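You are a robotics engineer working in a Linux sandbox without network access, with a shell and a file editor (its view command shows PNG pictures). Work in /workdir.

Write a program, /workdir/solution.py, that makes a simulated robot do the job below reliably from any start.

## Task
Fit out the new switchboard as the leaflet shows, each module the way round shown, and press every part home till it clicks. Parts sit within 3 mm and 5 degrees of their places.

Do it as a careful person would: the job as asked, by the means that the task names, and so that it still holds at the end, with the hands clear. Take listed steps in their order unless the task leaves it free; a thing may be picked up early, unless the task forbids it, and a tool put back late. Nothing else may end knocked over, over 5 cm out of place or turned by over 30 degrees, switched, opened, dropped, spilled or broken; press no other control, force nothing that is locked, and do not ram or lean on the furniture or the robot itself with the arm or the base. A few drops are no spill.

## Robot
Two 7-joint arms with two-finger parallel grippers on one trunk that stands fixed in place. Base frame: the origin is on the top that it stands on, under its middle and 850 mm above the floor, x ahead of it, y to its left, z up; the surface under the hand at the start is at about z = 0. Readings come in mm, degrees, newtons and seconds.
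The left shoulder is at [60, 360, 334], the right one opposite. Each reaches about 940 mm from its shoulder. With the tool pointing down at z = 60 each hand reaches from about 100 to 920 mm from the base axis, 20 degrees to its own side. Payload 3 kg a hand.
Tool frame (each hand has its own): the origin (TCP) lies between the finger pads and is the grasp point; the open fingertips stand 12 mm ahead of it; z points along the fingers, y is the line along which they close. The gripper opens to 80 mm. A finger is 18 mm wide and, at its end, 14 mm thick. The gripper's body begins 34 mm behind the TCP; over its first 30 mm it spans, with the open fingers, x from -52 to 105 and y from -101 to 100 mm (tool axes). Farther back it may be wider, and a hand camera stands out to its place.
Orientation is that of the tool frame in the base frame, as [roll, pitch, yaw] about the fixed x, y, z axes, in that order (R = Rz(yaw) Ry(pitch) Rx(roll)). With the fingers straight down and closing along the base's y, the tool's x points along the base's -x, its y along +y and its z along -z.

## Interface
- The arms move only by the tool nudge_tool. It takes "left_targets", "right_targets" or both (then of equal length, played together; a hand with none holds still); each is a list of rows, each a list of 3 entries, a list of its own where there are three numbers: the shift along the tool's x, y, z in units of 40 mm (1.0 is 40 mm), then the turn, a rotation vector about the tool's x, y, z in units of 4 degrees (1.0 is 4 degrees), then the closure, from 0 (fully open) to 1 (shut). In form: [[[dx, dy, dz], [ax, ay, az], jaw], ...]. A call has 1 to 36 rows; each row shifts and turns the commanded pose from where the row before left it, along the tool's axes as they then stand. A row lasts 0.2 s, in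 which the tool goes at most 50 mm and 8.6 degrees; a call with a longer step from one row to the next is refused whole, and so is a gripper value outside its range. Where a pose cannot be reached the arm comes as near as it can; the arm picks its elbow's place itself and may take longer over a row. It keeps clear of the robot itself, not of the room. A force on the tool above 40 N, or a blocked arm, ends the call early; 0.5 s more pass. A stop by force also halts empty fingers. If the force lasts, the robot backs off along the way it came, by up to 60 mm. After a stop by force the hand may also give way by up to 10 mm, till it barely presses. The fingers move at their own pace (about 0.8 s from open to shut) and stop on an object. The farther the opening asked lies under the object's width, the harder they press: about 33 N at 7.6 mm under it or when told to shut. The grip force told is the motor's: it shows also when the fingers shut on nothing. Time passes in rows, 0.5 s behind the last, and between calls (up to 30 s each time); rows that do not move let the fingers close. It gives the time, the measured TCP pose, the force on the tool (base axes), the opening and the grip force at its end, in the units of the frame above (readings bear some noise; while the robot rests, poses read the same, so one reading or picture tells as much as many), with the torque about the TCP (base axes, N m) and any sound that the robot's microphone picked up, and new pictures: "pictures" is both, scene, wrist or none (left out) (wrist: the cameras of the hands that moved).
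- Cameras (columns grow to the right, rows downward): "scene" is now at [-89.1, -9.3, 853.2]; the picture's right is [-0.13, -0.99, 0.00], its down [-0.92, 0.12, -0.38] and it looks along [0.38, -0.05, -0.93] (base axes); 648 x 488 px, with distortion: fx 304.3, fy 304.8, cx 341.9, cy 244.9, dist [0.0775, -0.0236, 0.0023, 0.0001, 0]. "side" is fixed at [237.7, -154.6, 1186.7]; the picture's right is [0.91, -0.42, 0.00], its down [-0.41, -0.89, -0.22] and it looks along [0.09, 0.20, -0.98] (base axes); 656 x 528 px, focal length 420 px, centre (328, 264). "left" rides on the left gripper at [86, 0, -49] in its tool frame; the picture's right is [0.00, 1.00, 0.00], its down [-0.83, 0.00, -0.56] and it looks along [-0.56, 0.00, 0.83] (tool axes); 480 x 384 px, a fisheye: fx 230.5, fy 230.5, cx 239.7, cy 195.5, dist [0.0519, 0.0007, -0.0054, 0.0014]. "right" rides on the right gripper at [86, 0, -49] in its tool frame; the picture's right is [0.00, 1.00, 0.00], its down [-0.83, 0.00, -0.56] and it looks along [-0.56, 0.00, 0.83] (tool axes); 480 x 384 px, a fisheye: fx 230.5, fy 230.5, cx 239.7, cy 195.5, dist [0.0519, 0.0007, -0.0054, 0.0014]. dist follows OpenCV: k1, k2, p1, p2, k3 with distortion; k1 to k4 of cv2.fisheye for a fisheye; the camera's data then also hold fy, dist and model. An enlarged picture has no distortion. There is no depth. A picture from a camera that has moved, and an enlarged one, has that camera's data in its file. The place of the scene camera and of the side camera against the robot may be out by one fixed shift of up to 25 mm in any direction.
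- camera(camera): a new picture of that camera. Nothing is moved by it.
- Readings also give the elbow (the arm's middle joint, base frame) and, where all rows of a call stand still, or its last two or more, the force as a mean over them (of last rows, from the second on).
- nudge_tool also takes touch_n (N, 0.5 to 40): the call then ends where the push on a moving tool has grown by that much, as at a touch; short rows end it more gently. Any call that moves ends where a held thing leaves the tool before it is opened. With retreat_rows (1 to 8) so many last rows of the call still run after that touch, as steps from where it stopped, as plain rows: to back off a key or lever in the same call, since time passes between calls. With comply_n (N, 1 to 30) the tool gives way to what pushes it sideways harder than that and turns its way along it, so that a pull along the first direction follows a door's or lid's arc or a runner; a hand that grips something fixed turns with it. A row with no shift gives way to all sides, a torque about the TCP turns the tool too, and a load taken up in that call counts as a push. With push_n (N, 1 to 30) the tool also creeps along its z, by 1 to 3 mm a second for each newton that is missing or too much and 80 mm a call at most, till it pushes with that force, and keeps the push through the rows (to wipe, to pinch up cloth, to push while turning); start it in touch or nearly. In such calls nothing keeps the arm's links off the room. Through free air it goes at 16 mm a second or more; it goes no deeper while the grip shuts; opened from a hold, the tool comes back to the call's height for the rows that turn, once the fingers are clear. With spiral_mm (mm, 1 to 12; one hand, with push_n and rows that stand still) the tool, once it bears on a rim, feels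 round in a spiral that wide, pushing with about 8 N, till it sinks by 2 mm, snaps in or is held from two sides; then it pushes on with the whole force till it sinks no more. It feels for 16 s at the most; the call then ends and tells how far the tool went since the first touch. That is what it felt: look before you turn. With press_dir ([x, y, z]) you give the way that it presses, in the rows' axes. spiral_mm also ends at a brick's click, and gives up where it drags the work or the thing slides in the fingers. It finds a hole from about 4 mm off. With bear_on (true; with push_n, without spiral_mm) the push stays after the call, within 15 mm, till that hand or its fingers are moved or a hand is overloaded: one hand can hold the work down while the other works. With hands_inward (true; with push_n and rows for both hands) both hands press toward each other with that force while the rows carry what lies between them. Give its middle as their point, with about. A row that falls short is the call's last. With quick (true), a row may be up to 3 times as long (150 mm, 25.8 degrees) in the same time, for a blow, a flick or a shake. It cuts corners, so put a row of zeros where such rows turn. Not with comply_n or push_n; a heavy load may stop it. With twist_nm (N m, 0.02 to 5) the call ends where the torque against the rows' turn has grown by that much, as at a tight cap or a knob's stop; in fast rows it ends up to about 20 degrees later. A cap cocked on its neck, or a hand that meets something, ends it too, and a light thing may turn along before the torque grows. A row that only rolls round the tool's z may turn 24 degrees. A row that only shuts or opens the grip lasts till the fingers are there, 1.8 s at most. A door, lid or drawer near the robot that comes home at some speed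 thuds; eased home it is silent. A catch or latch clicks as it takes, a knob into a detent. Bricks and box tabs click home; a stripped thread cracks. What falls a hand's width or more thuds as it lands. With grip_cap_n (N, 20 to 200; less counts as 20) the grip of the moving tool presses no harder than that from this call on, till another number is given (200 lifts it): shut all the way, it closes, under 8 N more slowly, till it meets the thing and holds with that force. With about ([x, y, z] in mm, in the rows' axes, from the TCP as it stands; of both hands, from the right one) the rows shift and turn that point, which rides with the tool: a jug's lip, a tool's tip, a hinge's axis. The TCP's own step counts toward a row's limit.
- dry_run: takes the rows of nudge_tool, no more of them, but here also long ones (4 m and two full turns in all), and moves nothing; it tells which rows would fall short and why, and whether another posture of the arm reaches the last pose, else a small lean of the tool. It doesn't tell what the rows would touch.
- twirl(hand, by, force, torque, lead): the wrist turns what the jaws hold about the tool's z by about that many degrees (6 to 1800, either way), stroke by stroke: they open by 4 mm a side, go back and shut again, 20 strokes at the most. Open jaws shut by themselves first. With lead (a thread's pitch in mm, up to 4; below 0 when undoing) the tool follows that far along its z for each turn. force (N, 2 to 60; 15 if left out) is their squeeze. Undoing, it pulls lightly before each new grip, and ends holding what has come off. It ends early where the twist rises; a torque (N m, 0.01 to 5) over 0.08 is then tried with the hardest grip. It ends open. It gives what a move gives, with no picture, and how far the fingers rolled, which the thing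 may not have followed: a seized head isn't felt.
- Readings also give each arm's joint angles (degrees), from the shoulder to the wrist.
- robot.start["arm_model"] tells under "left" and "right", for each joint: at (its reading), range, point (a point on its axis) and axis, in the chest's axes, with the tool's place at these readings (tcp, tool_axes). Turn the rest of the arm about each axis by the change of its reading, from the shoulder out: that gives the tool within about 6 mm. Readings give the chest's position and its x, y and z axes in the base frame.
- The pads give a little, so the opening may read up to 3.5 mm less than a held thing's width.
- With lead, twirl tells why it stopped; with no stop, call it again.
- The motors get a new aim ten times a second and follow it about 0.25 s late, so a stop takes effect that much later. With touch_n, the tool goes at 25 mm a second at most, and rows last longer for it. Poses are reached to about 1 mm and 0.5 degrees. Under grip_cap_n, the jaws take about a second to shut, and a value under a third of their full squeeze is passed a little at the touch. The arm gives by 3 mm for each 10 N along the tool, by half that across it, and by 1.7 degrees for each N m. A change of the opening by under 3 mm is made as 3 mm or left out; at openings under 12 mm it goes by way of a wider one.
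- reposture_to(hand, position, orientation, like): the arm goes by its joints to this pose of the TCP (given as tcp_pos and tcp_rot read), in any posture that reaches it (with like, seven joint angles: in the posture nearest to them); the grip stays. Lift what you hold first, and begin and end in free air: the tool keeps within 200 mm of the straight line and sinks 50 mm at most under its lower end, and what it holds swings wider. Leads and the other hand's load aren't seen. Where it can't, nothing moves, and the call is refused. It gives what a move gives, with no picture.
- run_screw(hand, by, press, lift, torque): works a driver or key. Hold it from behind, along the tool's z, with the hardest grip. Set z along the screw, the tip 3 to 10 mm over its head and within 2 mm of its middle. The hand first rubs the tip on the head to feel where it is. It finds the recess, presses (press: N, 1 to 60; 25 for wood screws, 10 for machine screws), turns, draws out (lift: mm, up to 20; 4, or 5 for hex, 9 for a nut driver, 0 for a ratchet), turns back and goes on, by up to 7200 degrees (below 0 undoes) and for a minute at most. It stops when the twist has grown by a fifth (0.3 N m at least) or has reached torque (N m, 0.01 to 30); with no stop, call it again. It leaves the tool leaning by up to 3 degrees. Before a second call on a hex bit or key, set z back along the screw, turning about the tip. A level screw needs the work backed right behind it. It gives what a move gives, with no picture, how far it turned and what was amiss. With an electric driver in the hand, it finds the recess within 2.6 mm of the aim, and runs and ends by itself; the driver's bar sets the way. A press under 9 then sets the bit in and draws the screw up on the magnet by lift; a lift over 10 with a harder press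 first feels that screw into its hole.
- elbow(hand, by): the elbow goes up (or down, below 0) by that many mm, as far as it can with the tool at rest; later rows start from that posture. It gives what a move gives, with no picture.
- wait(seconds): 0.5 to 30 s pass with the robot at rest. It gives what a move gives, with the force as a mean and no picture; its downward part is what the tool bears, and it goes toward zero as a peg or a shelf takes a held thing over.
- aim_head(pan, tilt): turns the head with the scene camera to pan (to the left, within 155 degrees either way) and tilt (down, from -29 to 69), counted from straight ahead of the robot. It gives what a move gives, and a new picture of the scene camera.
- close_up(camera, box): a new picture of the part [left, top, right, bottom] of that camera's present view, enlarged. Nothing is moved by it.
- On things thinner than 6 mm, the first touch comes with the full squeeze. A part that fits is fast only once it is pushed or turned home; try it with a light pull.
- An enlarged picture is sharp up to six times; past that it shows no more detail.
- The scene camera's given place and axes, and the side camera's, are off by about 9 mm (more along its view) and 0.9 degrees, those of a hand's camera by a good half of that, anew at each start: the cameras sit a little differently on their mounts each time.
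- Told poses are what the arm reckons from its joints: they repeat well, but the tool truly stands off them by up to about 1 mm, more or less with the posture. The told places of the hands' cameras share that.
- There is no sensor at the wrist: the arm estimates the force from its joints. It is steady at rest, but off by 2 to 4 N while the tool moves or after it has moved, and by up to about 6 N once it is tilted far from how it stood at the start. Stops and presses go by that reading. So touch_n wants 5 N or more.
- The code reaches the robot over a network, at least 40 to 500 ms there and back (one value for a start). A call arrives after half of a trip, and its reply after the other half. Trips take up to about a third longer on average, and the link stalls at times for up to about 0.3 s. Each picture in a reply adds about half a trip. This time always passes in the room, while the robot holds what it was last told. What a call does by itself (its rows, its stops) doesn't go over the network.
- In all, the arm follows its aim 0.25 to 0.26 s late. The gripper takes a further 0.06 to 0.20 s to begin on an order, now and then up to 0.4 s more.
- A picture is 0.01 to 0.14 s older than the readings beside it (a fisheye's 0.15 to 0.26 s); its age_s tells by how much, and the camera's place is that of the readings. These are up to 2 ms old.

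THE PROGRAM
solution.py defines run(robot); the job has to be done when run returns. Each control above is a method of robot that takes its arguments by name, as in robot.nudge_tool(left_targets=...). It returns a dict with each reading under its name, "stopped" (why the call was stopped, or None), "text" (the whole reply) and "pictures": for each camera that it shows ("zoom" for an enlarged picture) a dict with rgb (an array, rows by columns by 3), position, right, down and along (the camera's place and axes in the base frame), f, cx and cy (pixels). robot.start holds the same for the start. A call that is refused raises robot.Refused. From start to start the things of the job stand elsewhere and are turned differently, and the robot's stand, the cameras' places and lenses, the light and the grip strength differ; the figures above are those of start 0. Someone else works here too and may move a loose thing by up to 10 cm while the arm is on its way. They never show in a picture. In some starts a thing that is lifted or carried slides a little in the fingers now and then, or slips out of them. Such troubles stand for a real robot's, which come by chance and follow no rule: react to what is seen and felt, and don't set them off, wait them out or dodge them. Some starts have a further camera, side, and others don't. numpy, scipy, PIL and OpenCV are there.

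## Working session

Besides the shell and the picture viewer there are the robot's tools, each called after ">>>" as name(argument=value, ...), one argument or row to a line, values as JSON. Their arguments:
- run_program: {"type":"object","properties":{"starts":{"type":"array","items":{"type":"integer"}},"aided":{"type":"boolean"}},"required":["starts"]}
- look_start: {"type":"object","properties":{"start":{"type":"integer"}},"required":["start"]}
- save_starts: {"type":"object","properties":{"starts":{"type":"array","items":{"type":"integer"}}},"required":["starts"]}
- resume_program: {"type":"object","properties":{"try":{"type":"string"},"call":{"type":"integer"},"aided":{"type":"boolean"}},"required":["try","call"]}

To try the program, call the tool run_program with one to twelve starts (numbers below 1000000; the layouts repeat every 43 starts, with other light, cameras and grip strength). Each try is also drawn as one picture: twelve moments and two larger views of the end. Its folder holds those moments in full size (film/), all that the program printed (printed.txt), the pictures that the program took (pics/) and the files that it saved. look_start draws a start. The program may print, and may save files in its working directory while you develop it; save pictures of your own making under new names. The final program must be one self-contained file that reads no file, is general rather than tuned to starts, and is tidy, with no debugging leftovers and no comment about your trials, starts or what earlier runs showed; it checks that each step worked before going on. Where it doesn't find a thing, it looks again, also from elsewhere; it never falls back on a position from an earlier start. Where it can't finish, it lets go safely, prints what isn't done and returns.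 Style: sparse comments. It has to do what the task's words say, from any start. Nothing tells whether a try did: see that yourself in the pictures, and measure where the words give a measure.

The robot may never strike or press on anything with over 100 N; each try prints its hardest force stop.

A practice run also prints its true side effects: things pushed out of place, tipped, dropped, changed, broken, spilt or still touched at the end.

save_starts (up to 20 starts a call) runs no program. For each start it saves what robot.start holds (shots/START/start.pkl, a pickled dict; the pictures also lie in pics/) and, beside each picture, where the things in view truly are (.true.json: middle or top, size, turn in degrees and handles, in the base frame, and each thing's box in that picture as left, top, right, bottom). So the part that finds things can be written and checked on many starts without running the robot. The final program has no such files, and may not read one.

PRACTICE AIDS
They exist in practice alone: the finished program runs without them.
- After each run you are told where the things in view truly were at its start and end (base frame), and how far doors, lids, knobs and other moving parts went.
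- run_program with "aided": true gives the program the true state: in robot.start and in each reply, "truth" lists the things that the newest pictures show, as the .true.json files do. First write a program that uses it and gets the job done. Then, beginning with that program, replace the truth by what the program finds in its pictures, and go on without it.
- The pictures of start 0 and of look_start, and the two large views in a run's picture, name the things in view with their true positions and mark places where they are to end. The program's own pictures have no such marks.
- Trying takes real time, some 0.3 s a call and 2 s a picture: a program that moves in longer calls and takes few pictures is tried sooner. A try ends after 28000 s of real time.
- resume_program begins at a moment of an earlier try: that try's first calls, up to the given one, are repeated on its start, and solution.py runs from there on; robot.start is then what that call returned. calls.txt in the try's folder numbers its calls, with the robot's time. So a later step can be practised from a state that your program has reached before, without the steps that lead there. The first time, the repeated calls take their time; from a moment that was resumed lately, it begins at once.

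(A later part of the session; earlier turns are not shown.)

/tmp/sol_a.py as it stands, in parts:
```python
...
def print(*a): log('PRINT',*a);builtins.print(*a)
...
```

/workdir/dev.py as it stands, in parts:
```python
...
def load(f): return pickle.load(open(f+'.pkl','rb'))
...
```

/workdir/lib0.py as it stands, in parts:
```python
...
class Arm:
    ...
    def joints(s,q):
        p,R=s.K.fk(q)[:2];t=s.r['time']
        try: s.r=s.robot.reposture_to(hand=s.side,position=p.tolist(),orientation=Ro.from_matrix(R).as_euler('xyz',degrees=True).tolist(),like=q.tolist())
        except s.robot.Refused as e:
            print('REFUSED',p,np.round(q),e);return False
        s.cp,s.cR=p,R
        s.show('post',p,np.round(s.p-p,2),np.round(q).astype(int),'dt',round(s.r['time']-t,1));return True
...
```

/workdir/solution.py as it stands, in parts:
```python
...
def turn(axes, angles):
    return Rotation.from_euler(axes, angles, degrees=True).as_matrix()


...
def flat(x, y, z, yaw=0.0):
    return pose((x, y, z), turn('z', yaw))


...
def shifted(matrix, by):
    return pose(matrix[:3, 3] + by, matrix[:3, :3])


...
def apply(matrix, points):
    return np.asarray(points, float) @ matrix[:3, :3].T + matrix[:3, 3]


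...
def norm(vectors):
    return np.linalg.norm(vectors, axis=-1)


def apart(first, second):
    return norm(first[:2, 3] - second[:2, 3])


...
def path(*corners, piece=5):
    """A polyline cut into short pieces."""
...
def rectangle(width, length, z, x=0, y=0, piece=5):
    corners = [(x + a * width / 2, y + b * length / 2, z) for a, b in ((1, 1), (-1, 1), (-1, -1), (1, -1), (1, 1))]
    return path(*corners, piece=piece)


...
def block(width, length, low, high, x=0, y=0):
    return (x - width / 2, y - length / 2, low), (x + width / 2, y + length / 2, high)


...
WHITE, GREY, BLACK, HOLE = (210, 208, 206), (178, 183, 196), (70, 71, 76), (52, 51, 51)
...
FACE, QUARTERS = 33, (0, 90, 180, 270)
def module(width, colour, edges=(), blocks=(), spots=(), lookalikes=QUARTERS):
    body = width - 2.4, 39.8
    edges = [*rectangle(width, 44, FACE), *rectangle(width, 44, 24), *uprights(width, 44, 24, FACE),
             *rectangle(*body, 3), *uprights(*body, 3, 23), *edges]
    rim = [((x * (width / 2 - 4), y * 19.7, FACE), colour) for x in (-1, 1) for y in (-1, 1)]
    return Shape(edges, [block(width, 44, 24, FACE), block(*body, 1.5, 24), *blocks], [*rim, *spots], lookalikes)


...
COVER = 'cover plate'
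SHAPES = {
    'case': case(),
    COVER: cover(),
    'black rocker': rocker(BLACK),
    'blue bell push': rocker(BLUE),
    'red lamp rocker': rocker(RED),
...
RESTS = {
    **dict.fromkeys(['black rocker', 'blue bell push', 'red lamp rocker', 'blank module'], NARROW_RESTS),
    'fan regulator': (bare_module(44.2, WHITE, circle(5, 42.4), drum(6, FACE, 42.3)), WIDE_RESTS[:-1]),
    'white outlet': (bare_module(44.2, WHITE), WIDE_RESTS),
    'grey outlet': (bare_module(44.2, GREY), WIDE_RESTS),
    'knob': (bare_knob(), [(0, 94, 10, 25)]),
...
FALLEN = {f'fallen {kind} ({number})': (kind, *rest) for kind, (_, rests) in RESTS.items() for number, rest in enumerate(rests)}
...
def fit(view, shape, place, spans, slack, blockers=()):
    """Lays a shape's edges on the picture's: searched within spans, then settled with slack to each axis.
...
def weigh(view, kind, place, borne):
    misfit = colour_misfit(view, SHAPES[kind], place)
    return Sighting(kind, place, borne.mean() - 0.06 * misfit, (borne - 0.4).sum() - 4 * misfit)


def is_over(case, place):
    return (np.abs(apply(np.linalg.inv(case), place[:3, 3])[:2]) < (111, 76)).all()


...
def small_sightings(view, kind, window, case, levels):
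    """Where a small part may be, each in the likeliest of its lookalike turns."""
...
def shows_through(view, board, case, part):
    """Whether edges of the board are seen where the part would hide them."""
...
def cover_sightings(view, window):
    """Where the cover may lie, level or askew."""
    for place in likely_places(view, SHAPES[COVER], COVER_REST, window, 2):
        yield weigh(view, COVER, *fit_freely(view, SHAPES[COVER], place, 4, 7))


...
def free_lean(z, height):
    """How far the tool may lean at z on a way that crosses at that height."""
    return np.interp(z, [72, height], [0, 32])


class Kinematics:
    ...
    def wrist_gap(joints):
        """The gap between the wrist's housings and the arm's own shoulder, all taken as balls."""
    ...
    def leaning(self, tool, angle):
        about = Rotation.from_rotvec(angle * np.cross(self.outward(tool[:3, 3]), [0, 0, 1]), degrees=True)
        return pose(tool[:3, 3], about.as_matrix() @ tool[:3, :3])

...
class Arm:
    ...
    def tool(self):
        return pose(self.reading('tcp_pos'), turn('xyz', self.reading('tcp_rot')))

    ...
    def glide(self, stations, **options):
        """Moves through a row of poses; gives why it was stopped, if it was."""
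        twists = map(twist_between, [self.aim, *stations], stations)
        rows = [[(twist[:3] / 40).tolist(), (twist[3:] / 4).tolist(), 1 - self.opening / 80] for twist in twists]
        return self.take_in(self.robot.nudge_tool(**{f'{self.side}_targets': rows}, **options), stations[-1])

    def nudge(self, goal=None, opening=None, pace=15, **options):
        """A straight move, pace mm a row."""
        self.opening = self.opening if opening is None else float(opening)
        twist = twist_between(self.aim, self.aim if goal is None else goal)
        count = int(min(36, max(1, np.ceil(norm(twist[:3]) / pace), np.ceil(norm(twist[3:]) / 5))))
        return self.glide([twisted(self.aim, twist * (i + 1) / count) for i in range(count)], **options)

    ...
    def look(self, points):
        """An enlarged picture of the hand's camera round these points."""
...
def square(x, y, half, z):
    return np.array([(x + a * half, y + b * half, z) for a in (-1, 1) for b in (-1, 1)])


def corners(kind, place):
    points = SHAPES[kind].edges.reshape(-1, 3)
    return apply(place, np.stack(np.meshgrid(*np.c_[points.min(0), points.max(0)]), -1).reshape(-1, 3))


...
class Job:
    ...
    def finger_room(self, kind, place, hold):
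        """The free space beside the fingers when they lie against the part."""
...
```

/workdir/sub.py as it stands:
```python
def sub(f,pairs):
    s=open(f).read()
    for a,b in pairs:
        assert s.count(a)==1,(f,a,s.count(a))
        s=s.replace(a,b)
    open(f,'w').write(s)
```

```bash
cd /workdir && cat src/b_shapes.py src/c_vision.py
```

```text
# ---------------------------------------------------------------- the parts, each in its own frame

def path(*corners, piece=5):
    """A polyline cut into short pieces."""
    pieces = []
    for start, end in zip(corners, corners[1:]):
        points = np.linspace(start, end, int(np.ceil(norm(np.subtract(end, start)) / piece)) + 1)
        pieces += zip(points, points[1:])
    return pieces


def rectangle(width, length, z, x=0, y=0, piece=5):
    corners = [(x + a * width / 2, y + b * length / 2, z) for a, b in ((1, 1), (-1, 1), (-1, -1), (1, -1), (1, 1))]
    return path(*corners, piece=piece)


def circle(diameter, z, x=0, y=0):
    angles = np.linspace(0, 2 * np.pi, max(8, int(diameter * 0.8)), endpoint=False)
    out = np.c_[np.cos(angles), np.sin(angles), 0 * angles] * diameter / 2
    along = np.c_[-out[:, 1], out[:, 0], 0 * angles] * angles[1] * 0.4
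    return list(zip(out + (x, y, z) - along, out + (x, y, z) + along))


def uprights(width, length, low, high):
    return [piece for a in (-1, 1) for b in (-1, 1)
            for piece in path((a * width / 2, b * length / 2, low), (a * width / 2, b * length / 2, high))]


def block(width, length, low, high, x=0, y=0):
    return (x - width / 2, y - length / 2, low), (x + width / 2, y + length / 2, high)


def drum(diameter, low, high):
    return [block(diameter * np.cos(a), diameter * np.sin(a), low, high) for a in np.radians([15, 35, 55, 75])]


def unblocked(points, eye, blockers):
    """Which of the points the eye sees past these placed blocks."""
    free = np.ones(len(points), bool)
    for place, blocks in blockers:
        back = np.linalg.inv(place)
        start = apply(back, points)[:, None]
        way = apply(back, eye) - start + 1e-9
        low, high = (blocks[:, 0] - start) / way, (blocks[:, 1] - start) / way
        enters, leaves = np.minimum(low, high).max(-1), np.maximum(low, high).min(-1)
        free &= ~(np.maximum(enters, 0) < np.minimum(leaves, 1)).any(1)
    return free


class Shape:
    """Edges to be seen, solid blocks and spots of known colour; the origin is on the ground under the middle."""

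    def __init__(self, edges, blocks, spots, lookalikes=(0,), attitude=np.eye(4)):
        self.makings, self.lookalikes, self.attitude = (edges, blocks, spots), lookalikes, attitude
        self.edges, self.blocks = apply(attitude, edges), np.array(blocks, float)
        places, colours = apply(attitude, [place for place, _ in spots]), np.array([colour for _, colour in spots], float)
        self.spots, self.colours = places[self.is_bare(places)], colours[self.is_bare(places)]
        self.radius, self.top = norm(self.edges).max(), self.edges[..., 2].max()

    def is_bare(self, points):
        return unblocked(points + (0, 0, 1.9), (0, 0, 1e6), [(self.attitude, self.blocks + [[-0.3], [0.3]])])

    def solid(self, place):
        return place @ self.attitude, self.blocks + [[0.15], [-0.15]]

    def tipped(self, yaw, tilt):
        """The shape turned by yaw, then tipped over toward x."""
        rotation = turn('YZ', [tilt, yaw])
        x, _, z = (self.edges.reshape(-1, 3) @ rotation.T).T
        return Shape(*self.makings, (0, 180), pose((-(x.min() + x.max()) / 2, 0, -z.min()), rotation))


WHITE, GREY, BLACK, HOLE = (210, 208, 206), (178, 183, 196), (70, 71, 76), (52, 51, 51)
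BLUE, RED, GREEN, ORANGE = (96, 138, 195), (198, 58, 45), (90, 166, 82), (222, 133, 58)
SLATE, YELLOW, CREAM, BODY = (93, 92, 96), (205, 175, 63), (180, 168, 145), (58, 60, 63)
FACE, QUARTERS = 33, (0, 90, 180, 270)


def module(width, colour, edges=(), blocks=(), spots=(), lookalikes=QUARTERS):
    body = width - 2.4, 39.8
    edges = [*rectangle(width, 44, FACE), *rectangle(width, 44, 24), *uprights(width, 44, 24, FACE),
             *rectangle(*body, 3), *uprights(*body, 3, 23), *edges]
    rim = [((x * (width / 2 - 4), y * 19.7, FACE), colour) for x in (-1, 1) for y in (-1, 1)]
    return Shape(edges, [block(width, 44, 24, FACE), block(*body, 1.5, 24), *blocks], [*rim, *spots], lookalikes)


def bare_module(width, colour, edges=(), blocks=()):
    """A module as it shows from its sides and from below."""
    body, foot = (width - 2.5, 39.8), (width - 5.5, 36.8)
    edges = [*rectangle(width, 44, FACE), *rectangle(width, 44, 24), *uprights(width, 44, 24, FACE),
             *rectangle(*body, 24), *rectangle(*body, 4.2), *uprights(*body, 4.2, 23), *rectangle(*foot, 0.2), *edges]
    sides = [(-1, -0.6), (-1, 0), (-1, 0.6), (-0.5, 1), (0, 1), (0.5, 1), (-0.5, -1), (0.5, -1), (1, -0.6), (1, 0.6)]
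    spots = [*(((x * width / 2, y * 22, 28.5), colour) for x, y in sides),
             *(((x * body[0] / 2, y * body[1] / 2, z), BODY) for x, y in sides for z in (9, 18)),
             *(((x * foot[0] / 3, y * foot[1] / 3, 0), BODY) for x, y in sides)]
    return Shape(edges, [block(width, 44, 24, FACE), block(*body, 4.2, 24), block(*foot, 0.2, 4.2), *blocks], spots)


def rocker(colour):
    def sloped(points):
        return np.add(points, np.array(points)[..., 1:2] * [0, 0, 0.077] + [0, 0, 35.55])

    edges = [*sloped(rectangle(16.8, 35.3, 0) + rectangle(11, 5.5, 0.2, y=-12.7)), *rectangle(16.8, 35.3, FACE)]
    spots = [*((sloped((x, y, 0.2)), colour) for x in (-3, 3) for y in (0, 12.7)),
             *((sloped((x, -12.7, 0.2)), WHITE) for x in (-2, 2))]
    return module(21.7, WHITE, edges, [block(16.8, 35.3, FACE, 34.2), block(16.8, 5, FACE, 36.5, y=15.1)], spots, (0, 180))


def holed(colour, holes, edges=(), blocks=()):
    """A wide module with round marks; what the marks' quarter turns would cover is plain."""
    centres = np.array([(x, y, FACE) for _, x, y in holes])
    plain = [point for angle in QUARTERS[1:] for point in centres @ turn('z', angle) if norm(centres - point).min() > 6.5]
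    spots = [*((point, HOLE) for point, (size, _, _) in zip(centres, holes) if size > 2.5),
             *((point, colour) for point in plain)]
    rims = [piece for size, x, y in holes for piece in circle(size, FACE, x, y)]
    return module(44.2, colour, [*rims, *edges], blocks, spots)


def cap(colour):
    edges = [*circle(39.9, 9), *circle(39.9, 11), *circle(38.1, 12.3), *rectangle(13.5, 22.6, 26.2, piece=4),
             *rectangle(13.6, 23.9, 12.3, piece=4), *uprights(14, 23.1, 13.3, 25.2)]
    spots = [*(((0, y, 26.2), colour) for y in (-7, 0, 7)), *(((x, 0, 12.3), colour) for x in (-14, 14))]
    return Shape(edges, [*drum(39.9, 9, 11), *drum(38.1, 11, 12.3), block(13.5, 22.6, 12.3, 26.2)], spots)


def bare_cap(colour, pins):
    """A cap with its pins, as it shows from any side."""
    edges, blocks, spots = cap(colour).makings
    edges = [*edges, *(piece for x, y in pins for piece in circle(5, 0, x, y))]
    blocks = [*blocks, *(block(5, 5, 0.3, 9, x, y) for x, y in pins)]
    faces = [*((x, y, 9) for x in (-5, 5) for y in (-3, 3)), *((x, y, 22) for x in (-6.75, 6.75) for y in (-5, 5)),
             *((x, y, 22) for x in (-2, 2) for y in (-11.3, 11.3))]
    return Shape(edges, blocks, [*spots, *((place, colour) for place in faces)])


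def bare_knob():
    """The knob as it shows on its side."""
    flanks = [piece for side in (1, -1) for piece in path((0, side * 12.9, 0), (0, side * 11.75, 16), piece=2)]
    return Shape([*circle(23.5, 16), *circle(25.8, 0), *flanks], drum(23.5, 0, 16),
                 [((-12.3, y, z), BLACK) for y in (-3, 3) for z in (4, 12)])


def case():
    edges = rectangle(222, 152, 36, piece=10) + path((-10.4, 56.8, 36), (10.4, 56.8, 36), (0, 71.2, 36), (-10.4, 56.8, 36))
    for y, walls in ((32, (-67.5, -45, -22.5, 0, 22.5, 67.5)), (-32, (-67.5, -22.5, 0, 22.5, 67.5))):
        for left, right in zip(walls, walls[1:]):
            edges += rectangle(right - left - 2.2, 41, 36, (left + right) / 2, y, piece=7)
    spots = [*(((x, 61, 36), YELLOW) for x in (-2, 0, 2)),
             *(((x, y, 36), SLATE) for x, y in ((0, -61), (-30, 61), (30, 61), (0, 0)))]
    return Shape(edges, [block(222, 152, 0, 36)], spots, (0, 180))


def cover():
    edges = rectangle(222.1, 151.3, 7.45, piece=10) + rectangle(221.6, 151.9, 1.1, piece=10)
    edges += [piece for z in (0, 8) for y in (32.05, -32.05) for piece in rectangle(136.1, 46.2, z, y=y, piece=8)]
    blocks = [block(221.6, 17.9, 0, 7.45), *(block(221.6, 20.5, 0, 7.45, y=side * 65.4) for side in (1, -1)),
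              *(block(42.8, 151.3, 0, 7.45, x=side * 89.45) for side in (1, -1)), block(140, 17.9, 0, 8),
              *(block(140, 2, 0, 8, y=side * 56.15) for side in (1, -1)),
              *(block(2, 114, 0, 8, x=side * 69.05) for side in (1, -1))]
    return Shape(edges, blocks, [((x, y, 8), CREAM) for x in (-85, -40, 40, 85) for y in (-65, 0, 65)])


COVER = 'cover plate'
SHAPES = {
    'case': case(),
    COVER: cover(),
    'black rocker': rocker(BLACK),
    'blue bell push': rocker(BLUE),
    'red lamp rocker': rocker(RED),
    'blank module': module(21.7, WHITE, spots=[((0, y, FACE), WHITE) for y in (-12, -6, 0, 6, 12)], lookalikes=(0,)),
    'fan regulator': holed(WHITE, [(1.5 + 0.68 * i, *turn('z', -60 * i)[:2, 1] * 17.3) for i in range(5)],
                           circle(4, 42.4), drum(6, FACE, 42.3)),
    'white outlet': holed(WHITE, [(5.9, 0, 11.3), (5.9, -9.5, -10.7), (5.9, 9.5, -10.7), (4.2, -8.4, -0.9), (4.2, 8.4, -0.9)]),
    'grey outlet': holed(GREY, [(8.3, 0, 14.4), (8.3, -12.7, -11.1), (8.3, 12.7, -11.1)]),
    'knob': Shape(circle(23.5, 16) + circle(25.8, 0.2), drum(23.5, 0, 16),
                  [((x, y, 16), BLACK) for x in (-5, 5) for y in (-5, 5)]),
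    'green cap': cap(GREEN),
    'orange cap': cap(ORANGE),
}

SMALL_PARTS = [kind for kind in SHAPES if kind not in ('case', COVER)]
COUNTER, TRAY_FLOOR, COVER_REST, CASE_TOP = 0, 4, 16, 36


def module_rests(yaw, width, tilts=(25, 55, 85, 120, 154)):
    return [(yaw, tilt, 35, width) if tilt < 135 else (yaw, tilt, 6, width - 3) for tilt in tilts]


# How a fallen part may lie or lean: its yaw and tilt, and the height on its axis and the width at which it is gripped.
NARROW_RESTS = bare_module(21.7, WHITE), module_rests(0, 44) + module_rests(90, 21.7, (25, 55, 85, 120, 180))
WIDE_RESTS = module_rests(0, 44) + module_rests(90, 44, (85, 180))
CAP_RESTS = [(yaw, tilt, 10.5, 39.9) for yaw, tilt in ((0, 40), (90, 40), (270, 40), (0, 131), (180, 131),
                                                       (90, 119), (270, 119), (0, 180))]
RESTS = {
    **dict.fromkeys(['black rocker', 'blue bell push', 'red lamp rocker', 'blank module'], NARROW_RESTS),
    'fan regulator': (bare_module(44.2, WHITE, circle(5, 42.4), drum(6, FACE, 42.3)), WIDE_RESTS[:-1]),
    'white outlet': (bare_module(44.2, WHITE), WIDE_RESTS),
    'grey outlet': (bare_module(44.2, GREY), WIDE_RESTS),
    'knob': (bare_knob(), [(0, 94, 10, 25)]),
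    'green cap': (bare_cap(GREEN, [(0, 11.3), (-9.5, -10.7), (9.5, -10.7)]), CAP_RESTS),
    'orange cap': (bare_cap(ORANGE, [(0, 14.4), (-12.7, -11.1), (12.7, -11.1)]), CAP_RESTS),
}
FALLEN = {f'fallen {kind} ({number})': (kind, *rest) for kind, (_, rests) in RESTS.items() for number, rest in enumerate(rests)}
SHAPES.update({name: RESTS[kind][0].tipped(yaw, tilt) for name, (kind, yaw, tilt, _, _) in FALLEN.items()})


def joined(parts, lookalikes=(0,)):
    """Parts at places that differ by quarter turns, as one shape."""
    parts = [(SHAPES[kind], place) for kind, place in parts]
    return Shape(np.vstack([apply(place, shape.edges) for shape, place in parts]),
                 np.vstack([np.sort(apply(place, shape.blocks), axis=1) for shape, place in parts]),
                 [spot for shape, place in parts for spot in zip(apply(place, shape.spots), shape.colours)], lookalikes)


def assembly(parts):
    return joined([('case', np.eye(4)), *parts], (0, 180))

# ---------------------------------------------------------------- vision

FAIR, CLEAR, GOOD = 0.33, 0.43, 0.5


class View:
    """An enlarged (pinhole) picture of a hand camera, with what is known to block its sight."""

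    def __init__(self, picture, told, mount, blockers):
        self.told, self.camera = told, twisted(told, mount)
        self.focal, self.middle = picture['f'], np.array([picture['cx'], picture['cy']])
        self.image = cv2.GaussianBlur(np.asarray(picture['rgb'], np.float32), (0, 0), 0.8)
        self.size = np.array(self.image.shape[1::-1])
        self.blockers, self.maps = blockers, {}

    def project(self, points, camera=None):
        local = apply(np.linalg.inv(self.camera if camera is None else camera), points)
        return local[..., :2] / np.maximum(local[..., 2:], 1) * self.focal + self.middle

    def sample(self, pixels):
        return cv2.remap(self.image, pixels.astype(np.float32), None, cv2.INTER_LINEAR,
                         borderMode=cv2.BORDER_REPLICATE)

    def shows(self, points, blockers=()):
        pixels = self.project(points)
        inside = ((pixels > 3) & (pixels < self.size - 4)).all(-1)
        return inside & unblocked(points, self.camera[:3, 3], [*self.blockers, *blockers])

    def edge_maps(self, z, corner, size, cell):
        """Seen from straight above at a level: how clearly an edge runs in each of eight directions."""
        key = z, *corner, *size, cell
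        if key not in self.maps:
            fine = int(np.ceil(cell / 0.9))
            x, y = np.meshgrid(*(corner[i] + np.arange(size[i] * fine) * cell / fine for i in (0, 1)))
            pixels = self.project(np.dstack([x, y, np.full_like(x, z)]))
            above = cv2.GaussianBlur(self.sample(pixels), (0, 0), 0.8)
            inside = ((pixels > 2) & (pixels < self.size - 3)).all(-1)
            dx, dy = (cv2.Sobel(above, cv2.CV_32F, *order) / 4 for order in ((1, 0), (0, 1)))
            floor = 4 + 0.06 * above.mean(-1)
            maps = []
            for angle in np.arange(8) * np.pi / 8:
                across, along = (norm(dx * np.float32(np.cos(a)) + dy * np.float32(np.sin(a)))
                                 for a in (angle + np.pi / 2, angle))
                clear = np.maximum(across - 2 * along, 0)
                clear = np.where(inside, clear / (clear + floor), np.float32(0.2))
                maps.append(cv2.dilate(clear, np.ones((fine + 1 | 1,) * 2))[::fine, ::fine].copy())
            self.maps[key] = maps
        return self.maps[key]


class Contour:
    """The picture's edges that run beside each visible piece of a shape's outline."""

    def __init__(self, view, shape, place, reach, blockers=()):
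        blockers = [shape.solid(place), *blockers]
        ends = apply(place, shape.edges)
        pixels = view.project(ends)
        along = pixels[:, 1] - pixels[:, 0]
        self.shown = (view.shows(ends[:, 0], blockers) & view.shows(ends[:, 1], blockers)
                      & (norm(along) > 1.5))
        self.view, self.count = view, int(self.shown.sum())
        if not self.count:
            return
        pixels, along = pixels[self.shown], along[self.shown]
        self.points = shape.edges[self.shown].mean(1)
        self.normals = along[:, ::-1] * [1, -1] / norm(along)[:, None]
        self.pixels = view.project(apply(place, self.points))
        self.scale = view.focal / apply(np.linalg.inv(view.camera) @ place, self.points)[:, 2]
        span = int(reach * self.scale.max()) + 4
        steps = np.arange(-span, span + 1)
        line = self.pixels[:, None] + steps[:, None] * self.normals[:, None]
        profile = np.mean([view.sample(line + t * along[:, None]) for t in np.linspace(-0.4, 0.4, 7)], 0)
        slope = norm(profile[:, 2:] - profile[:, :-2])
        before, here, after = slope[:, :-2], slope[:, 1:-1], slope[:, 2:]
        peak = (here >= before) & (here > after)
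        floor = 2.5 + 0.04 * profile[:, 2:-2].mean(-1)
        self.offsets = steps[2:-2] + peak * 0.5 * (before - after) / np.minimum(before - 2 * here + after, -1e-6)
        self.weights = peak * here ** 2 / (here ** 2 + floor ** 2)

    def moves(self, place, camera=None):
        """How far, in pixels, each piece lies from where the picture was read."""
        return ((self.view.project(apply(place, self.points), camera) - self.pixels) * self.normals).sum(-1)

    def nearest(self, moves, width):
        """Offset and weight of the edge that suits each piece best."""
        spread = np.maximum(width * self.scale, 0.7)[:, None]
        weights = self.weights * np.exp(-0.5 * ((self.offsets - moves[:, None]) / spread) ** 2)
        best = np.arange(self.count), weights.argmax(1)
        return self.offsets[best], weights[best]

    def slopes(self, place):
        return np.array([self.moves(twisted(place, 0.01 * axis)) for axis in np.eye(6)]).T / 0.01

    def best_twist(self, place, spans, step):
        """Tries a grid of twists within the spans."""
        slopes = self.slopes(place)
        effect = np.percentile(np.abs(slopes) / self.scale[:, None], 90, axis=0)
        counts = np.floor(np.asarray(spans) * effect / step + 0.5).astype(int)
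        twists = np.stack(np.meshgrid(*[np.linspace(-s, s, 2 * n + 1) if n else [0]
                                        for s, n in zip(spans, counts)]), -1).reshape(-1, 6)
        width = self.offsets.shape[1]
        spread = np.maximum(0.7 * step * self.scale, 1)[:, None, None]
        lags = np.arange(width)[:, None] - np.arange(width)
        table = (self.weights[:, None] * np.exp(-0.5 * (lags / spread) ** 2)).max(-1)
        index = np.clip(np.rint(twists @ slopes.T).astype(int) + width // 2, 0, width - 1)
        scores = table[np.arange(self.count), index].mean(1)
        scores -= 0.01 * norm(twists / np.maximum(spans, 1e-6))
        return twists[scores.argmax()]


def fit(view, shape, place, spans, slack, blockers=()):
    """Lays a shape's edges on the picture's: searched within spans, then settled with slack to each axis.

    Gives the pose and, for each visible piece of edge, how well the picture bears it out (0 to 1).
    """
    reach = max(spans[:3]) * 1.3 + np.radians(max(spans[3:])) * shape.radius + 1
    contour = Contour(view, shape, place, reach, blockers)
    if contour.count < 8:
        return place, np.zeros(1)
    step = max(0.5, max(spans[:3]) / 8, 1 / contour.scale.mean())
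    place = twisted(place, contour.best_twist(place, spans, step))
    stiffness = 1 / np.maximum(slack, 1e-4) ** 2
    total = np.zeros(6)
    for width in (step, 0.5, 0.3):
        contour = Contour(view, shape, place, 3 * width, blockers)
        if contour.count < 8:
            return place, np.zeros(1)
        slopes, twist = contour.slopes(place), np.zeros(6)
        for _ in range(6):
            offsets, weights = contour.nearest(slopes @ twist, width)
            weighed = slopes.T * weights / np.maximum(0.5 * contour.scale, 1) ** 2
            twist = np.linalg.solve(weighed @ slopes + np.diag(stiffness), weighed @ offsets - stiffness * total)
        place, total = twisted(place, twist), total + twist
    return place, contour.nearest(contour.moves(place), 0.45)[1] ** 2


def fit_freely(view, shape, place, span, tilt=0):
    """Fits a thing at any distance near its place, and at a tilt of up to about so many degrees."""
    ray, fits = place[:3, 3] - view.camera[:3, 3], []
    tilts = [[0, 3, 4, tilt, 0, 0], [3, 0, 4, 0, tilt, 0]] if tilt else []
    for farther in range(-21, 22, 7):
        fitted = shifted(place, farther * ray / norm(ray))
        for spans in [span, span, 0, 0, 0, 2], *tilts, [3, 3, 4, 0, 0, 1], [1, 1, 1, 0, 0, 0]:
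            fitted, borne = fit(view, shape, fitted, spans, [99, 99, 9, 2 + tilt, 2 + tilt, 9])
        fits.append((fitted, borne))
    return max(fits, key=lambda fitted: fitted[1].mean())


def colour_misfit(view, shape, place):
    spots = apply(place, shape.spots)
    shown = view.shows(spots, [shape.solid(place)])
    if view.shows(spots).mean() < 0.5 or shown.sum() < 2:
        return 9.0
    seen, wanted = np.log(view.sample(view.project(spots[shown])[None])[0] + 15), np.log(shape.colours[shown] + 15)
    lighter = (seen - wanted).mean(1)
    tint = norm(seen - wanted - lighter[:, None]) / (0.15 + 0.35 * norm(wanted - wanted.mean(1, keepdims=True)))
    shade = (lighter - np.clip(np.median(lighter), -0.35, 0.25)) / 0.45
    misfit = np.minimum(tint ** 2 + np.minimum(shade ** 2, 4), 9)
    return max(misfit[(wanted == colour).all(1)].mean() for colour in wanted)


def likely_places(view, shape, level, window, count):
    """The best matches of a shape's upper edges, at any yaw, in a window (x, y, half width) of the counter."""
    middles, ways = shape.edges.mean(1), shape.edges[:, 1] - shape.edges[:, 0]
    upper = (np.abs(ways[:, 2]) < 0.75 * norm(ways)) & shape.is_bare(middles)
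    middles, ways = middles[upper], ways[upper]
    cell, rim = (1.5, 27) if shape.radius < 70 else (3, 47)
    size = int(2 * window[2] / cell)
    corner = np.subtract(window[:2], window[2] + rim * cell)
    maps = [view.edge_maps(2 * round(z / 2), corner, (size + 2 * rim,) * 2, cell) for z in level + middles[:, 2]]
    yaws = np.linspace(0, 360, 48 if shape.radius < 70 else 144, endpoint=False)
    scores = np.zeros((len(yaws), size, size), np.float32)
    for score, yaw in zip(scores, yaws):
        shifts = np.rint(middles @ turn('z', yaw).T / cell).astype(int) + rim
        directions = np.rint((np.degrees(np.arctan2(ways[:, 1], ways[:, 0])) + yaw) / 22.5).astype(int) % 8
        for clearness, (x, y, _), direction in zip(maps, shifts, directions):
            score += clearness[direction][y:y + size, x:x + size]
    best, places = scores.max(0) / len(middles), []
    while len(places) < count and best.max() > 0.3:
        y, x = np.unravel_index(best.argmax(), best.shape)
        places.append(flat(*corner + (np.array([x, y]) + rim) * cell, level, yaws[scores[:, y, x].argmax()]))
        cv2.circle(best, (int(x), int(y)), 8, 0, -1)
    return places


@dataclass(eq=False)
class Sighting:
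    kind: str
    place: np.ndarray
    support: float
    evidence: float

    @property
    def is_likely(self):
        """The many ways to lie make chance matches of a fallen part common, so more must speak for one."""
        if self.kind in FALLEN:
            return self.support > GOOD and self.evidence > min(11, len(SHAPES[self.kind].edges) / 15)
        return self.support > FAIR


def weigh(view, kind, place, borne):
    misfit = colour_misfit(view, SHAPES[kind], place)
    return Sighting(kind, place, borne.mean() - 0.06 * misfit, (borne - 0.4).sum() - 4 * misfit)


def is_over(case, place):
    return (np.abs(apply(np.linalg.inv(case), place[:3, 3])[:2]) < (111, 76)).all()


def fit_fallen(view, shape, place):
    """Fits a part that touches the level of its place, at about its shape's tilt."""
    level = place[2, 3]
    for spans in [7, 3, 0, 0, 0, 8], [6, 1, 0, 0, 16, 0], [1, 5, 0, 12, 0, 0], [3, 1, 0, 0, 6, 4]:
        place, _ = fit(view, shape, place, spans, [9, 9, 0.5, 3, 6, 9])
        ray = place[:3, 3] - view.camera[:3, 3]
        place = shifted(place, ray / ray[2] * (level - apply(place, shape.edges)[..., 2].min()))
        if colour_misfit(view, shape, place) > 3.5 or tilt_of(place) > 22:
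            return place, np.zeros(1)
    return fit(view, shape, place, [1, 1, 0, 0, 0, 0], [9, 9, 0.5, 2, 2, 3])


def fit_upright(view, shape, place):
    swing = 0 if shape is SHAPES['knob'] else np.degrees(5 / shape.radius)
    return fit(view, shape, place, [2.5, 2.5, 0, 0, 0, swing], [9, 9, 0, 0, 0, swing])


def small_sightings(view, kind, window, case, levels):
    """Where a small part may be, each in the likeliest of its lookalike turns."""
    shape, method = SHAPES[kind], fit_fallen if kind in FALLEN else fit_upright
    for level in levels:
        for place in likely_places(view, shape, level, window, 7 if window[2] > 50 else 4):
            if is_over(case, place) == (level == CASE_TOP):
                fits = [method(view, shape, place @ flat(0, 0, 0, angle)) for angle in shape.lookalikes]
                yield max((weigh(view, kind, *fitted) for fitted in fits), key=lambda sighting: sighting.evidence)


def shows_through(view, board, case, part):
    """Whether edges of the board are seen where the part would hide them."""
    case, _ = fit(view, board, case, [2, 2, 0, 0, 0, 0], [3, 3, 0, 0, 0, 1])
    contour = Contour(view, board, case, 1)
    if not contour.count:
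        return False
    hidden = ~unblocked(apply(case, contour.points), view.camera[:3, 3], [SHAPES[part.kind].solid(part.place)])
    borne = contour.nearest(contour.moves(case), 0.45)[1][hidden] ** 2
    return len(borne) > 3 and borne.mean() > 0.35


def cover_sightings(view, window):
    """Where the cover may lie, level or askew."""
    for place in likely_places(view, SHAPES[COVER], COVER_REST, window, 2):
        yield weigh(view, COVER, *fit_freely(view, SHAPES[COVER], place, 4, 7))


def is_same(view, part, likelier):
    """Whether two sightings stand too close, or in the same line of sight, to be two things."""
    eye, (place, blocks) = view.camera[:3, 3], SHAPES[part.kind].solid(part.place)
    rays = apply(place, blocks.mean(1)) - eye
    in_line = not unblocked(eye - rays * eye[2] / rays[:, 2:], eye, [SHAPES[likelier.kind].solid(likelier.place)]).all()
    return apart(part.place, likelier.place) < (100 if part.kind == COVER else 20) or in_line and likelier.kind in FALLEN


def recognise(view, kinds, window, case, levels):
    """The parts of these kinds that are in a window of the counter."""
    sightings = [sighting for kind in kinds for sighting in
                 (cover_sightings(view, window) if kind == COVER else small_sightings(view, kind, window, case, levels))]
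    kept = []
    for sighting in sorted(sightings, key=lambda sighting: -sighting.evidence):
        if sighting.is_likely and not any(is_same(view, sighting, other) for other in kept):
            kept.append(sighting)
    return kept
```

```bash
cd /workdir && cp -r src src_bak043 && cp solution.py /tmp/before.py && cat > ed17.py <<'EOF'
from sub import sub
def w(file, pairs): sub(file, pairs)
import inspect
w('b_shapes', [
("""        places, colours = apply(attitude, [place for place, _ in spots]), np.array([colour for _, colour in spots], float)
""","""        places = apply(attitude, [place for place, _ in spots])
        colours = np.array([colour for _, colour in spots], float)
"""),
("""    return module(21.7, WHITE, edges, [block(16.8, 35.3, FACE, 34.2), block(16.8, 5, FACE, 36.5, y=15.1)], spots, (0, 180))
""","""    blocks = [block(16.8, 35.3, FACE, 34.2), block(16.8, 5, FACE, 36.5, y=15.1)]
    return module(21.7, WHITE, edges, blocks, spots, (0, 180))
"""),
("""    plain = [point for angle in QUARTERS[1:] for point in centres @ turn('z', angle) if norm(centres - point).min() > 6.5]
""","""    plain = [point for angle in QUARTERS[1:] for point in centres @ turn('z', angle)
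             if norm(centres - point).min() > 6.5]
"""),
("""    edges = rectangle(222, 152, 36, piece=10) + path((-10.4, 56.8, 36), (10.4, 56.8, 36), (0, 71.2, 36), (-10.4, 56.8, 36))
""","""    arrow = path((-10.4, 56.8, 36), (10.4, 56.8, 36), (0, 71.2, 36), (-10.4, 56.8, 36))
    edges = rectangle(222, 152, 36, piece=10) + arrow
"""),
("""(5.9, 9.5, -10.7), (4.2, -8.4, -0.9), (4.2, 8.4, -0.9)]),""","""(5.9, 9.5, -10.7),
                                  (4.2, -8.4, -0.9), (4.2, 8.4, -0.9)]),"""),
("""(kind, *rest) for kind, (_, rests) in RESTS.items()""","""(kind, *rest)
          for kind, (_, rests) in RESTS.items()"""),
])
w('c_vision', [
("""    return apart(part.place, likelier.place) < (100 if part.kind == COVER else 20) or in_line and likelier.kind in FALLEN
""","""    close = apart(part.place, likelier.place) < (100 if part.kind == COVER else 20)
    return close or in_line and likelier.kind in FALLEN
"""),
("""(cover_sightings(view, window) if kind == COVER else small_sightings(view, kind, window, case, levels))]""",
"""(cover_sightings(view, window) if kind == COVER
                  else small_sightings(view, kind, window, case, levels))]"""),
("""    for score, yaw in zip(scores, yaws):
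""","""    for index, yaw in enumerate(yaws):
"""),
("""            score += clearness""","""            scores[index] += clearness"""),
])
w('d_motion', [
("""        wrist = centre + np.concatenate([fore @ np.array([[0, 84, 0], [0, 81, -63], [0, 0, 4]]).T,
                                         fore @ turn('y', joints[:, 5:6]) @ np.array([[-88, 0, -6], [-88, 0, 60]]).T], 2)
        shoulder = turn('z', joints[:, :1]) @ np.array([[0, -86, 0], [0, 88, 0], [0, 0, 0], [0, 0, -80], [0, 0, -160]]).T
""","""        hand, column = fore @ turn('y', joints[:, 5:6]), turn('z', joints[:, :1])
        wrist = centre + np.concatenate([fore @ np.array([[0, 84, 0], [0, 81, -63], [0, 0, 4]]).T,
                                         hand @ np.array([[-88, 0, -6], [-88, 0, 60]]).T], 2)
        shoulder = column @ np.array([[0, -86, 0], [0, 88, 0], [0, 0, 0], [0, 0, -80], [0, 0, -160]]).T
"""),
("""            leans = {lean: self.leaning(tool, lean) for lean in range(0, 1 if last else int(free_lean(tool[2, 3], height)) + 1, 8)}
""","""            most = 0 if last else int(free_lean(tool[2, 3], height))
            leans = {lean: self.leaning(tool, lean) for lean in range(0, most + 1, 8)}
"""),
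("""            stations = [(start + (end - start) * t, done + share * (t - 1))
                        for start, end, count, share, done in zip(corners, corners[1:], counts, crossing, crossing.cumsum())
""","""            stretches = zip(corners, corners[1:], counts, crossing, crossing.cumsum())
            stations = [(start + (end - start) * t, done + share * (t - 1))
                        for start, end, count, share, done in stretches
"""),
("""('snap' in line or 'click' in line) for line in""","""('snap' in line or 'click' in line)
                            for line in"""),
("""        return self.glide([*(shifted(self.aim, turn('z', 30 * i)[:, 0] * radius * i / 35) for i in range(1, 36)), self.aim])
""","""        spiral = [shifted(self.aim, turn('z', 30 * i)[:, 0] * radius * i / 35) for i in range(1, 36)]
        return self.glide([*spiral, self.aim])
"""),
("""        try:
            reply = self.robot.reposture_to(hand=self.side, position=place.tolist(), like=joints.tolist(),
                                            orientation=Rotation.from_matrix(rotation).as_euler('xyz', degrees=True).tolist())
""","""        angles = Rotation.from_matrix(rotation).as_euler('xyz', degrees=True)
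        try:
            reply = self.robot.reposture_to(hand=self.side, position=place.tolist(), orientation=angles.tolist(),
                                            like=joints.tolist())
"""),
])
w('e_job', [
("""        return is_over(self.case, part.place) and (part.kind == COVER or shows_through(view, self.board, self.case, part))
""","""        if not is_over(self.case, part.place):
            return False
        return part.kind == COVER or shows_through(view, self.board, self.case, part)
"""),
("""for y in (0, -200, 200, -400, 400) if -350 < middle + y < 850]""","""for y in (0, -200, 200, -400, 400)
                                        if -350 < middle + y < 850]"""),
("""        second = weigh(view, part.kind, *fit(view, SHAPES[part.kind], part.place, [3, 3, 0, 0, 0, 0], [3, 3, 2, 3, 3, 2]))
""","""        place, borne = fit(view, SHAPES[part.kind], part.place, [3, 3, 0, 0, 0, 0], [3, 3, 2, 3, 3, 2])
        second = weigh(view, part.kind, place, borne)
"""),
("""            x, y = part.place[:2, 3]
            view = self.arm.look(corners(kind, part.place) if kind == COVER else square(x, y, 50, part.place[2, 3] + 21))
""","""            x, y, z = part.place[:3, 3]
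            view = self.arm.look(corners(kind, part.place) if kind == COVER else square(x, y, 50, z + 21))
"""),
("""        arm.nudge(hover, opening=width + (7 if is_over(self.case, place) else np.clip(self.finger_room(kind, place, hold), 4, 12)))
""","""        play = 7 if is_over(self.case, place) else np.clip(self.finger_room(kind, place, hold), 4, 12)
        arm.nudge(hover, opening=width + play)
"""),
("""        view = arm.look(np.vstack([corners(load.kind, arm.tool @ load.place), square(*(self.case @ seat)[:2, 3], 50, 36)]))
""","""        view = arm.look(np.vstack([corners(load.kind, arm.tool @ load.place),
                                   square(*(self.case @ seat)[:2, 3], 50, 36)]))
"""),
("""            load.hold, load.origin, load.reversed = flat(0, 0, 0, 180) @ load.hold, load.origin @ flat(0, 0, 0, 180), True
""","""            load.hold, load.origin = flat(0, 0, 0, 180) @ load.hold, load.origin @ flat(0, 0, 0, 180)
            load.reversed = True
"""),
("""        place, borne = fit(view, shape, self.case @ seat @ flat(0, 0, way.entry / 2), [3, 3, way.entry / 2 + 2, 0, 0, 0],
""","""        halfway = self.case @ seat @ flat(0, 0, way.entry / 2)
        place, borne = fit(view, shape, halfway, [3, 3, way.entry / 2 + 2, 0, 0, 0],
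"""),
])
EOF
cat sub.py
```

```text
def sub(f,pairs):
    s=open(f).read()
    for a,b in pairs:
        assert s.count(a)==1,(f,a,s.count(a))
        s=s.replace(a,b)
    open(f,'w').write(s)
```

```bash
cd /workdir && sed -i "s|def w(file, pairs): sub(file, pairs)|def w(file, pairs): sub(f'src/{file}.py', pairs)|" ed17.py && python3 ed17.py && python3 final.py && diff /tmp/before.py solution.py | grep -c '^[<>]' && python3 -c "
import importlib.util,numpy as np
def load(p):
    s=importlib.util.spec_from_file_location('m'+str(abs(hash(p))),p);m=importlib.util.module_from_spec(s);import sys;sys.modules[s.name]=m;s.loader.exec_module(m);return m
a,b=load('/tmp/before.py'),load('solution.py')
for k in a.SHAPES:
    for f in ('edges','blocks','spots','colours'): assert np.allclose(getattr(a.SHAPES[k],f),getattr(b.SHAPES[k],f))
q=np.random.rand(20,7)*100
assert np.allclose(a.Kinematics.wrist_gap(q),b.Kinematics.wrist_gap(q));print('same',len(a.SHAPES))
"; grep -n -E "log\(|show\(|trace|checkpoint|pickle|open\(|truth|start [0-9]|print\(" solution.py; grep -n "#" solution.py
```

```text
undefined set()
unused set()
unused attrs set()
1498 lines; longest 120 ; over 125: 0
76
same 89
454:    seen, wanted = np.log(view.sample(view.project(spots[shown])[None])[0] + 15), np.log(shape.colours[shown] + 15)
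1272:            colours = np.log(cv2.GaussianBlur(view.sample(view.project(patch + place)), (0, 0), 2) + 15)
1474:            print(f'{action.__name__}: {trouble}')
1493:        print('Not fitted: ' + ', '.join(undone) if undone else 'Every part has clicked home.')
14:# ---------------------------------------------------------------- poses
77:# ---------------------------------------------------------------- the parts, each in its own frame
270:# How a fallen part may lie or lean: its yaw and tilt, and the height on its axis and the width at which it is gripped.
301:# ---------------------------------------------------------------- vision
575:# ---------------------------------------------------------------- arms
689:        # Folded with the wrist turned this way, the arm drifts toward its own shoulder.
919:# ---------------------------------------------------------------- the job
921:# The leaflet's steps; places are in the case's frame, whose y points to the yellow arrow.
937:    grips: list         # each the tool's yaw, its place along x, the width between the fingers, and its rank
938:    height: float       # of the TCP in the grip
939:    entry: float = 0    # how far over its seat it begins to go in
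940:    let_go: float = 0   # how far over its seat it may be let go
941:    floor: float = 0    # the level that the fingertips must not pass while they hold it
942:    spot: np.ndarray = None     # where the fingertips press
943:    spread: float = 0   # their opening for that
964:    # The cover's middle bar ends lower than the modules, so one edge of the tilted fingers presses it.
1035:    # ---- finding things
1142:    # ---- taking a part
1306:    # ---- putting it in
1310:        # The slots repeat, so a case that has been moved may still seem to fit a little way off.
1417:                # The cover lies on the modules' heads; slid about, it drops over them.
```

>>> run_program(
  starts=[105,106],
  aided=false,
)

```text
start 105: the program ran to its end; ended at 1295 s after 748 calls; force stops 0; side effects: none; picture: runs/044_start105/film.png
truly, at the start (base frame, mm): switchboard case middle [251.0, 46.0, 18.0], turned 170.0 degrees; black rocker middle [239.0, 385.0, 23.0], turned -90.0 degrees; black rocker middle [239.0, 465.0, 23.0], turned -90.0 degrees; blue bell push middle [239.0, 265.0, 23.0], turned -90.0 degrees; blank module middle [239.0, 345.0, 21.0], turned -90.0 degrees; fan regulator middle [313.0, 365.0, 25.0], turned -90.0 degrees; white outlet module middle [313.0, 285.0, 21.0], turned -90.0 degrees; black rocker middle [239.0, 305.0, 23.0], turned -90.0 degrees; red lamp rocker middle [239.0, 425.0, 23.0], turned -90.0 degrees; grey outlet module middle [313.0, 445.0, 21.0], turned -90.0 degrees; black fan knob middle [379.0, 365.0, 12.0], turned -90.0 degrees; green safety cap middle [379.0, 445.0, 17.0], turned -90.0 degrees; cover plate middle [263.0, -269.0, 20.0], turned -80.0 degrees; orange safety cap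 middle [379.0, 285.0, 17.0], turned -90.0 degrees; ceiling light switch middle [638.0, 424.0, 265.0], turned to 7.0 degrees (shut -7.0, open 7.0); sink light switch middle [638.0, 400.0, 268.0], turned to -7.0 degrees (shut -7.0, open 7.0)
truly, at the end (base frame, mm): switchboard case middle [251.0, 44.0, 18.0], turned 170.0 degrees; black rocker middle [268.0, 73.0, 31.0], turned 170.0 degrees; black rocker middle [301.0, 2.0, 31.0], turned 170.0 degrees; blue bell push middle [257.0, 11.0, 32.0], turned 170.0 degrees; blank module middle [235.0, 14.0, 29.0], turned 170.0 degrees; fan regulator middle [201.0, 20.0, 33.0], turned 170.0 degrees; white outlet module middle [301.0, 67.0, 29.0], turned 171.0 degrees; black rocker middle [279.0, 6.0, 31.0], turned 170.0 degrees; red lamp rocker middle [246.0, 77.0, 31.0], turned 170.0 degrees; grey outlet module middle [213.0, 83.0, 29.0], turned 170.0 degrees; black fan knob middle [201.0, 20.0, 53.0], turned 170.0 degrees; green safety cap middle [301.0, 67.0, 50.0], turned 170.0 degrees; cover plate middle [251.0, 44.0, 40.0], turned 170.0 degrees; orange safety cap middle [213.0, 83.0, 50.0], turned 170.0 degrees; kettle lid middle [451.0, -699.0, 185.0], turned to -0.0 degrees (shut 0.0, open 80.0); ceiling light switch middle [638.0, 424.0, 265.0], turned to 7.0 degrees (shut -7.0, open 7.0)
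truly, parts that move: ceiling light switch turns from -7 (shut) to 7 (open) degrees: 7 at the start, 7 to 7 on the way, 7 at the end; sink light switch turns from -7 (shut) to 7 (open) degrees: -7 at the start, -7 to -7 on the way, -7 at the end; right socket switch turns from -7 (shut) to 7 (open) degrees: -7 at the start, -7 to -7 on the way, -7 at the end; kettle lid turns from 0 (shut) to 80 (open) degrees: -0 at the start, -0 to -0 on the way, -0 at the end
install: the left arm finds no way to [202. 329.  54.]
Every part has clicked home.

start 106: the program ran to its end; ended at 1305 s after 693 calls; force stops 0; side effects: none; picture: runs/044_start106/film.png
truly, at the start (base frame, mm): switchboard case middle [232.0, -27.0, 18.0], turned 43.0 degrees; black rocker middle [226.0, 327.0, 23.0], turned -88.0 degrees; black rocker middle [223.0, 406.0, 23.0], turned -88.0 degrees; blue bell push middle [231.0, 207.0, 23.0], turned -88.0 degrees; blank module middle [228.0, 287.0, 21.0], turned -88.0 degrees; fan regulator middle [301.0, 309.0, 25.0], turned -88.0 degrees; white outlet module middle [304.0, 229.0, 21.0], turned -88.0 degrees; black rocker middle [229.0, 247.0, 23.0], turned -88.0 degrees; red lamp rocker middle [225.0, 367.0, 23.0], turned -88.0 degrees; grey outlet module middle [298.0, 389.0, 21.0], turned -88.0 degrees; black fan knob middle [367.0, 312.0, 12.0], turned -88.0 degrees; green safety cap middle [364.0, 392.0, 17.0], turned -88.0 degrees; cover plate middle [290.0, -383.0, 20.0], turned -87.0 degrees; orange safety cap middle [370.0, 232.0, 17.0], turned -88.0 degrees; ceiling light switch middle [638.0, 374.0, 265.0], turned to 7.0 degrees (shut -7.0, open 7.0); sink light switch middle [638.0, 350.0, 268.0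], turned to -7.0 degrees (shut -7.0, open 7.0)
truly, at the end (base frame, mm): switchboard case middle [232.0, -27.0, 18.0], turned 43.0 degrees; black rocker middle [245.0, -59.0, 31.0], turned 43.0 degrees; black rocker middle [169.0, -42.0, 31.0], turned 43.0 degrees; blue bell push middle [202.0, -12.0, 31.0], turned 43.0 degrees; blank module middle [218.0, 4.0, 29.0], turned 43.0 degrees; fan regulator middle [243.0, 27.0, 33.0], turned 43.0 degrees; white outlet module middle [220.0, -81.0, 29.0], turned 43.0 degrees; black rocker middle [185.0, -27.0, 31.0], turned 43.0 degrees; red lamp rocker middle [262.0, -43.0, 32.0], turned 43.0 degrees; grey outlet module middle [286.0, -20.0, 29.0], turned 43.0 degrees; black fan knob middle [243.0, 27.0, 53.0], turned 54.0 degrees; green safety cap middle [220.0, -81.0, 50.0], turned 43.0 degrees; cover plate middle [232.0, -27.0, 40.0], turned 43.0 degrees; orange safety cap middle [286.0, -20.0, 50.0], turned 43.0 degrees; ceiling light switch middle [638.0, 374.0, 265.0], turned to 7.0 degrees (shut -7.0, open 7.0); sink light switch middle [638.0, 350.0, 268.0], turned to -7.0 degrees (shut -7.0, open 7.0)
truly, parts that move: ceiling light switch turns from -7 (shut) to 7 (open) degrees: 7 at the start, 7 to 7 on the way, 7 at the end; sink light switch turns from -7 (shut) to 7 (open) degrees: -7 at the start, -7 to -7 on the way, -7 at the end; right socket switch turns from -7 (shut) to 7 (open) degrees: -7 at the start, -7 to -7 on the way, -7 at the end; kettle lid turns from 0 (shut) to 80 (open) degrees: -0 at the start, -0 to -0 on the way, -0 at the end
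install: the part slipped out of the fingers
Every part has clicked home.
```

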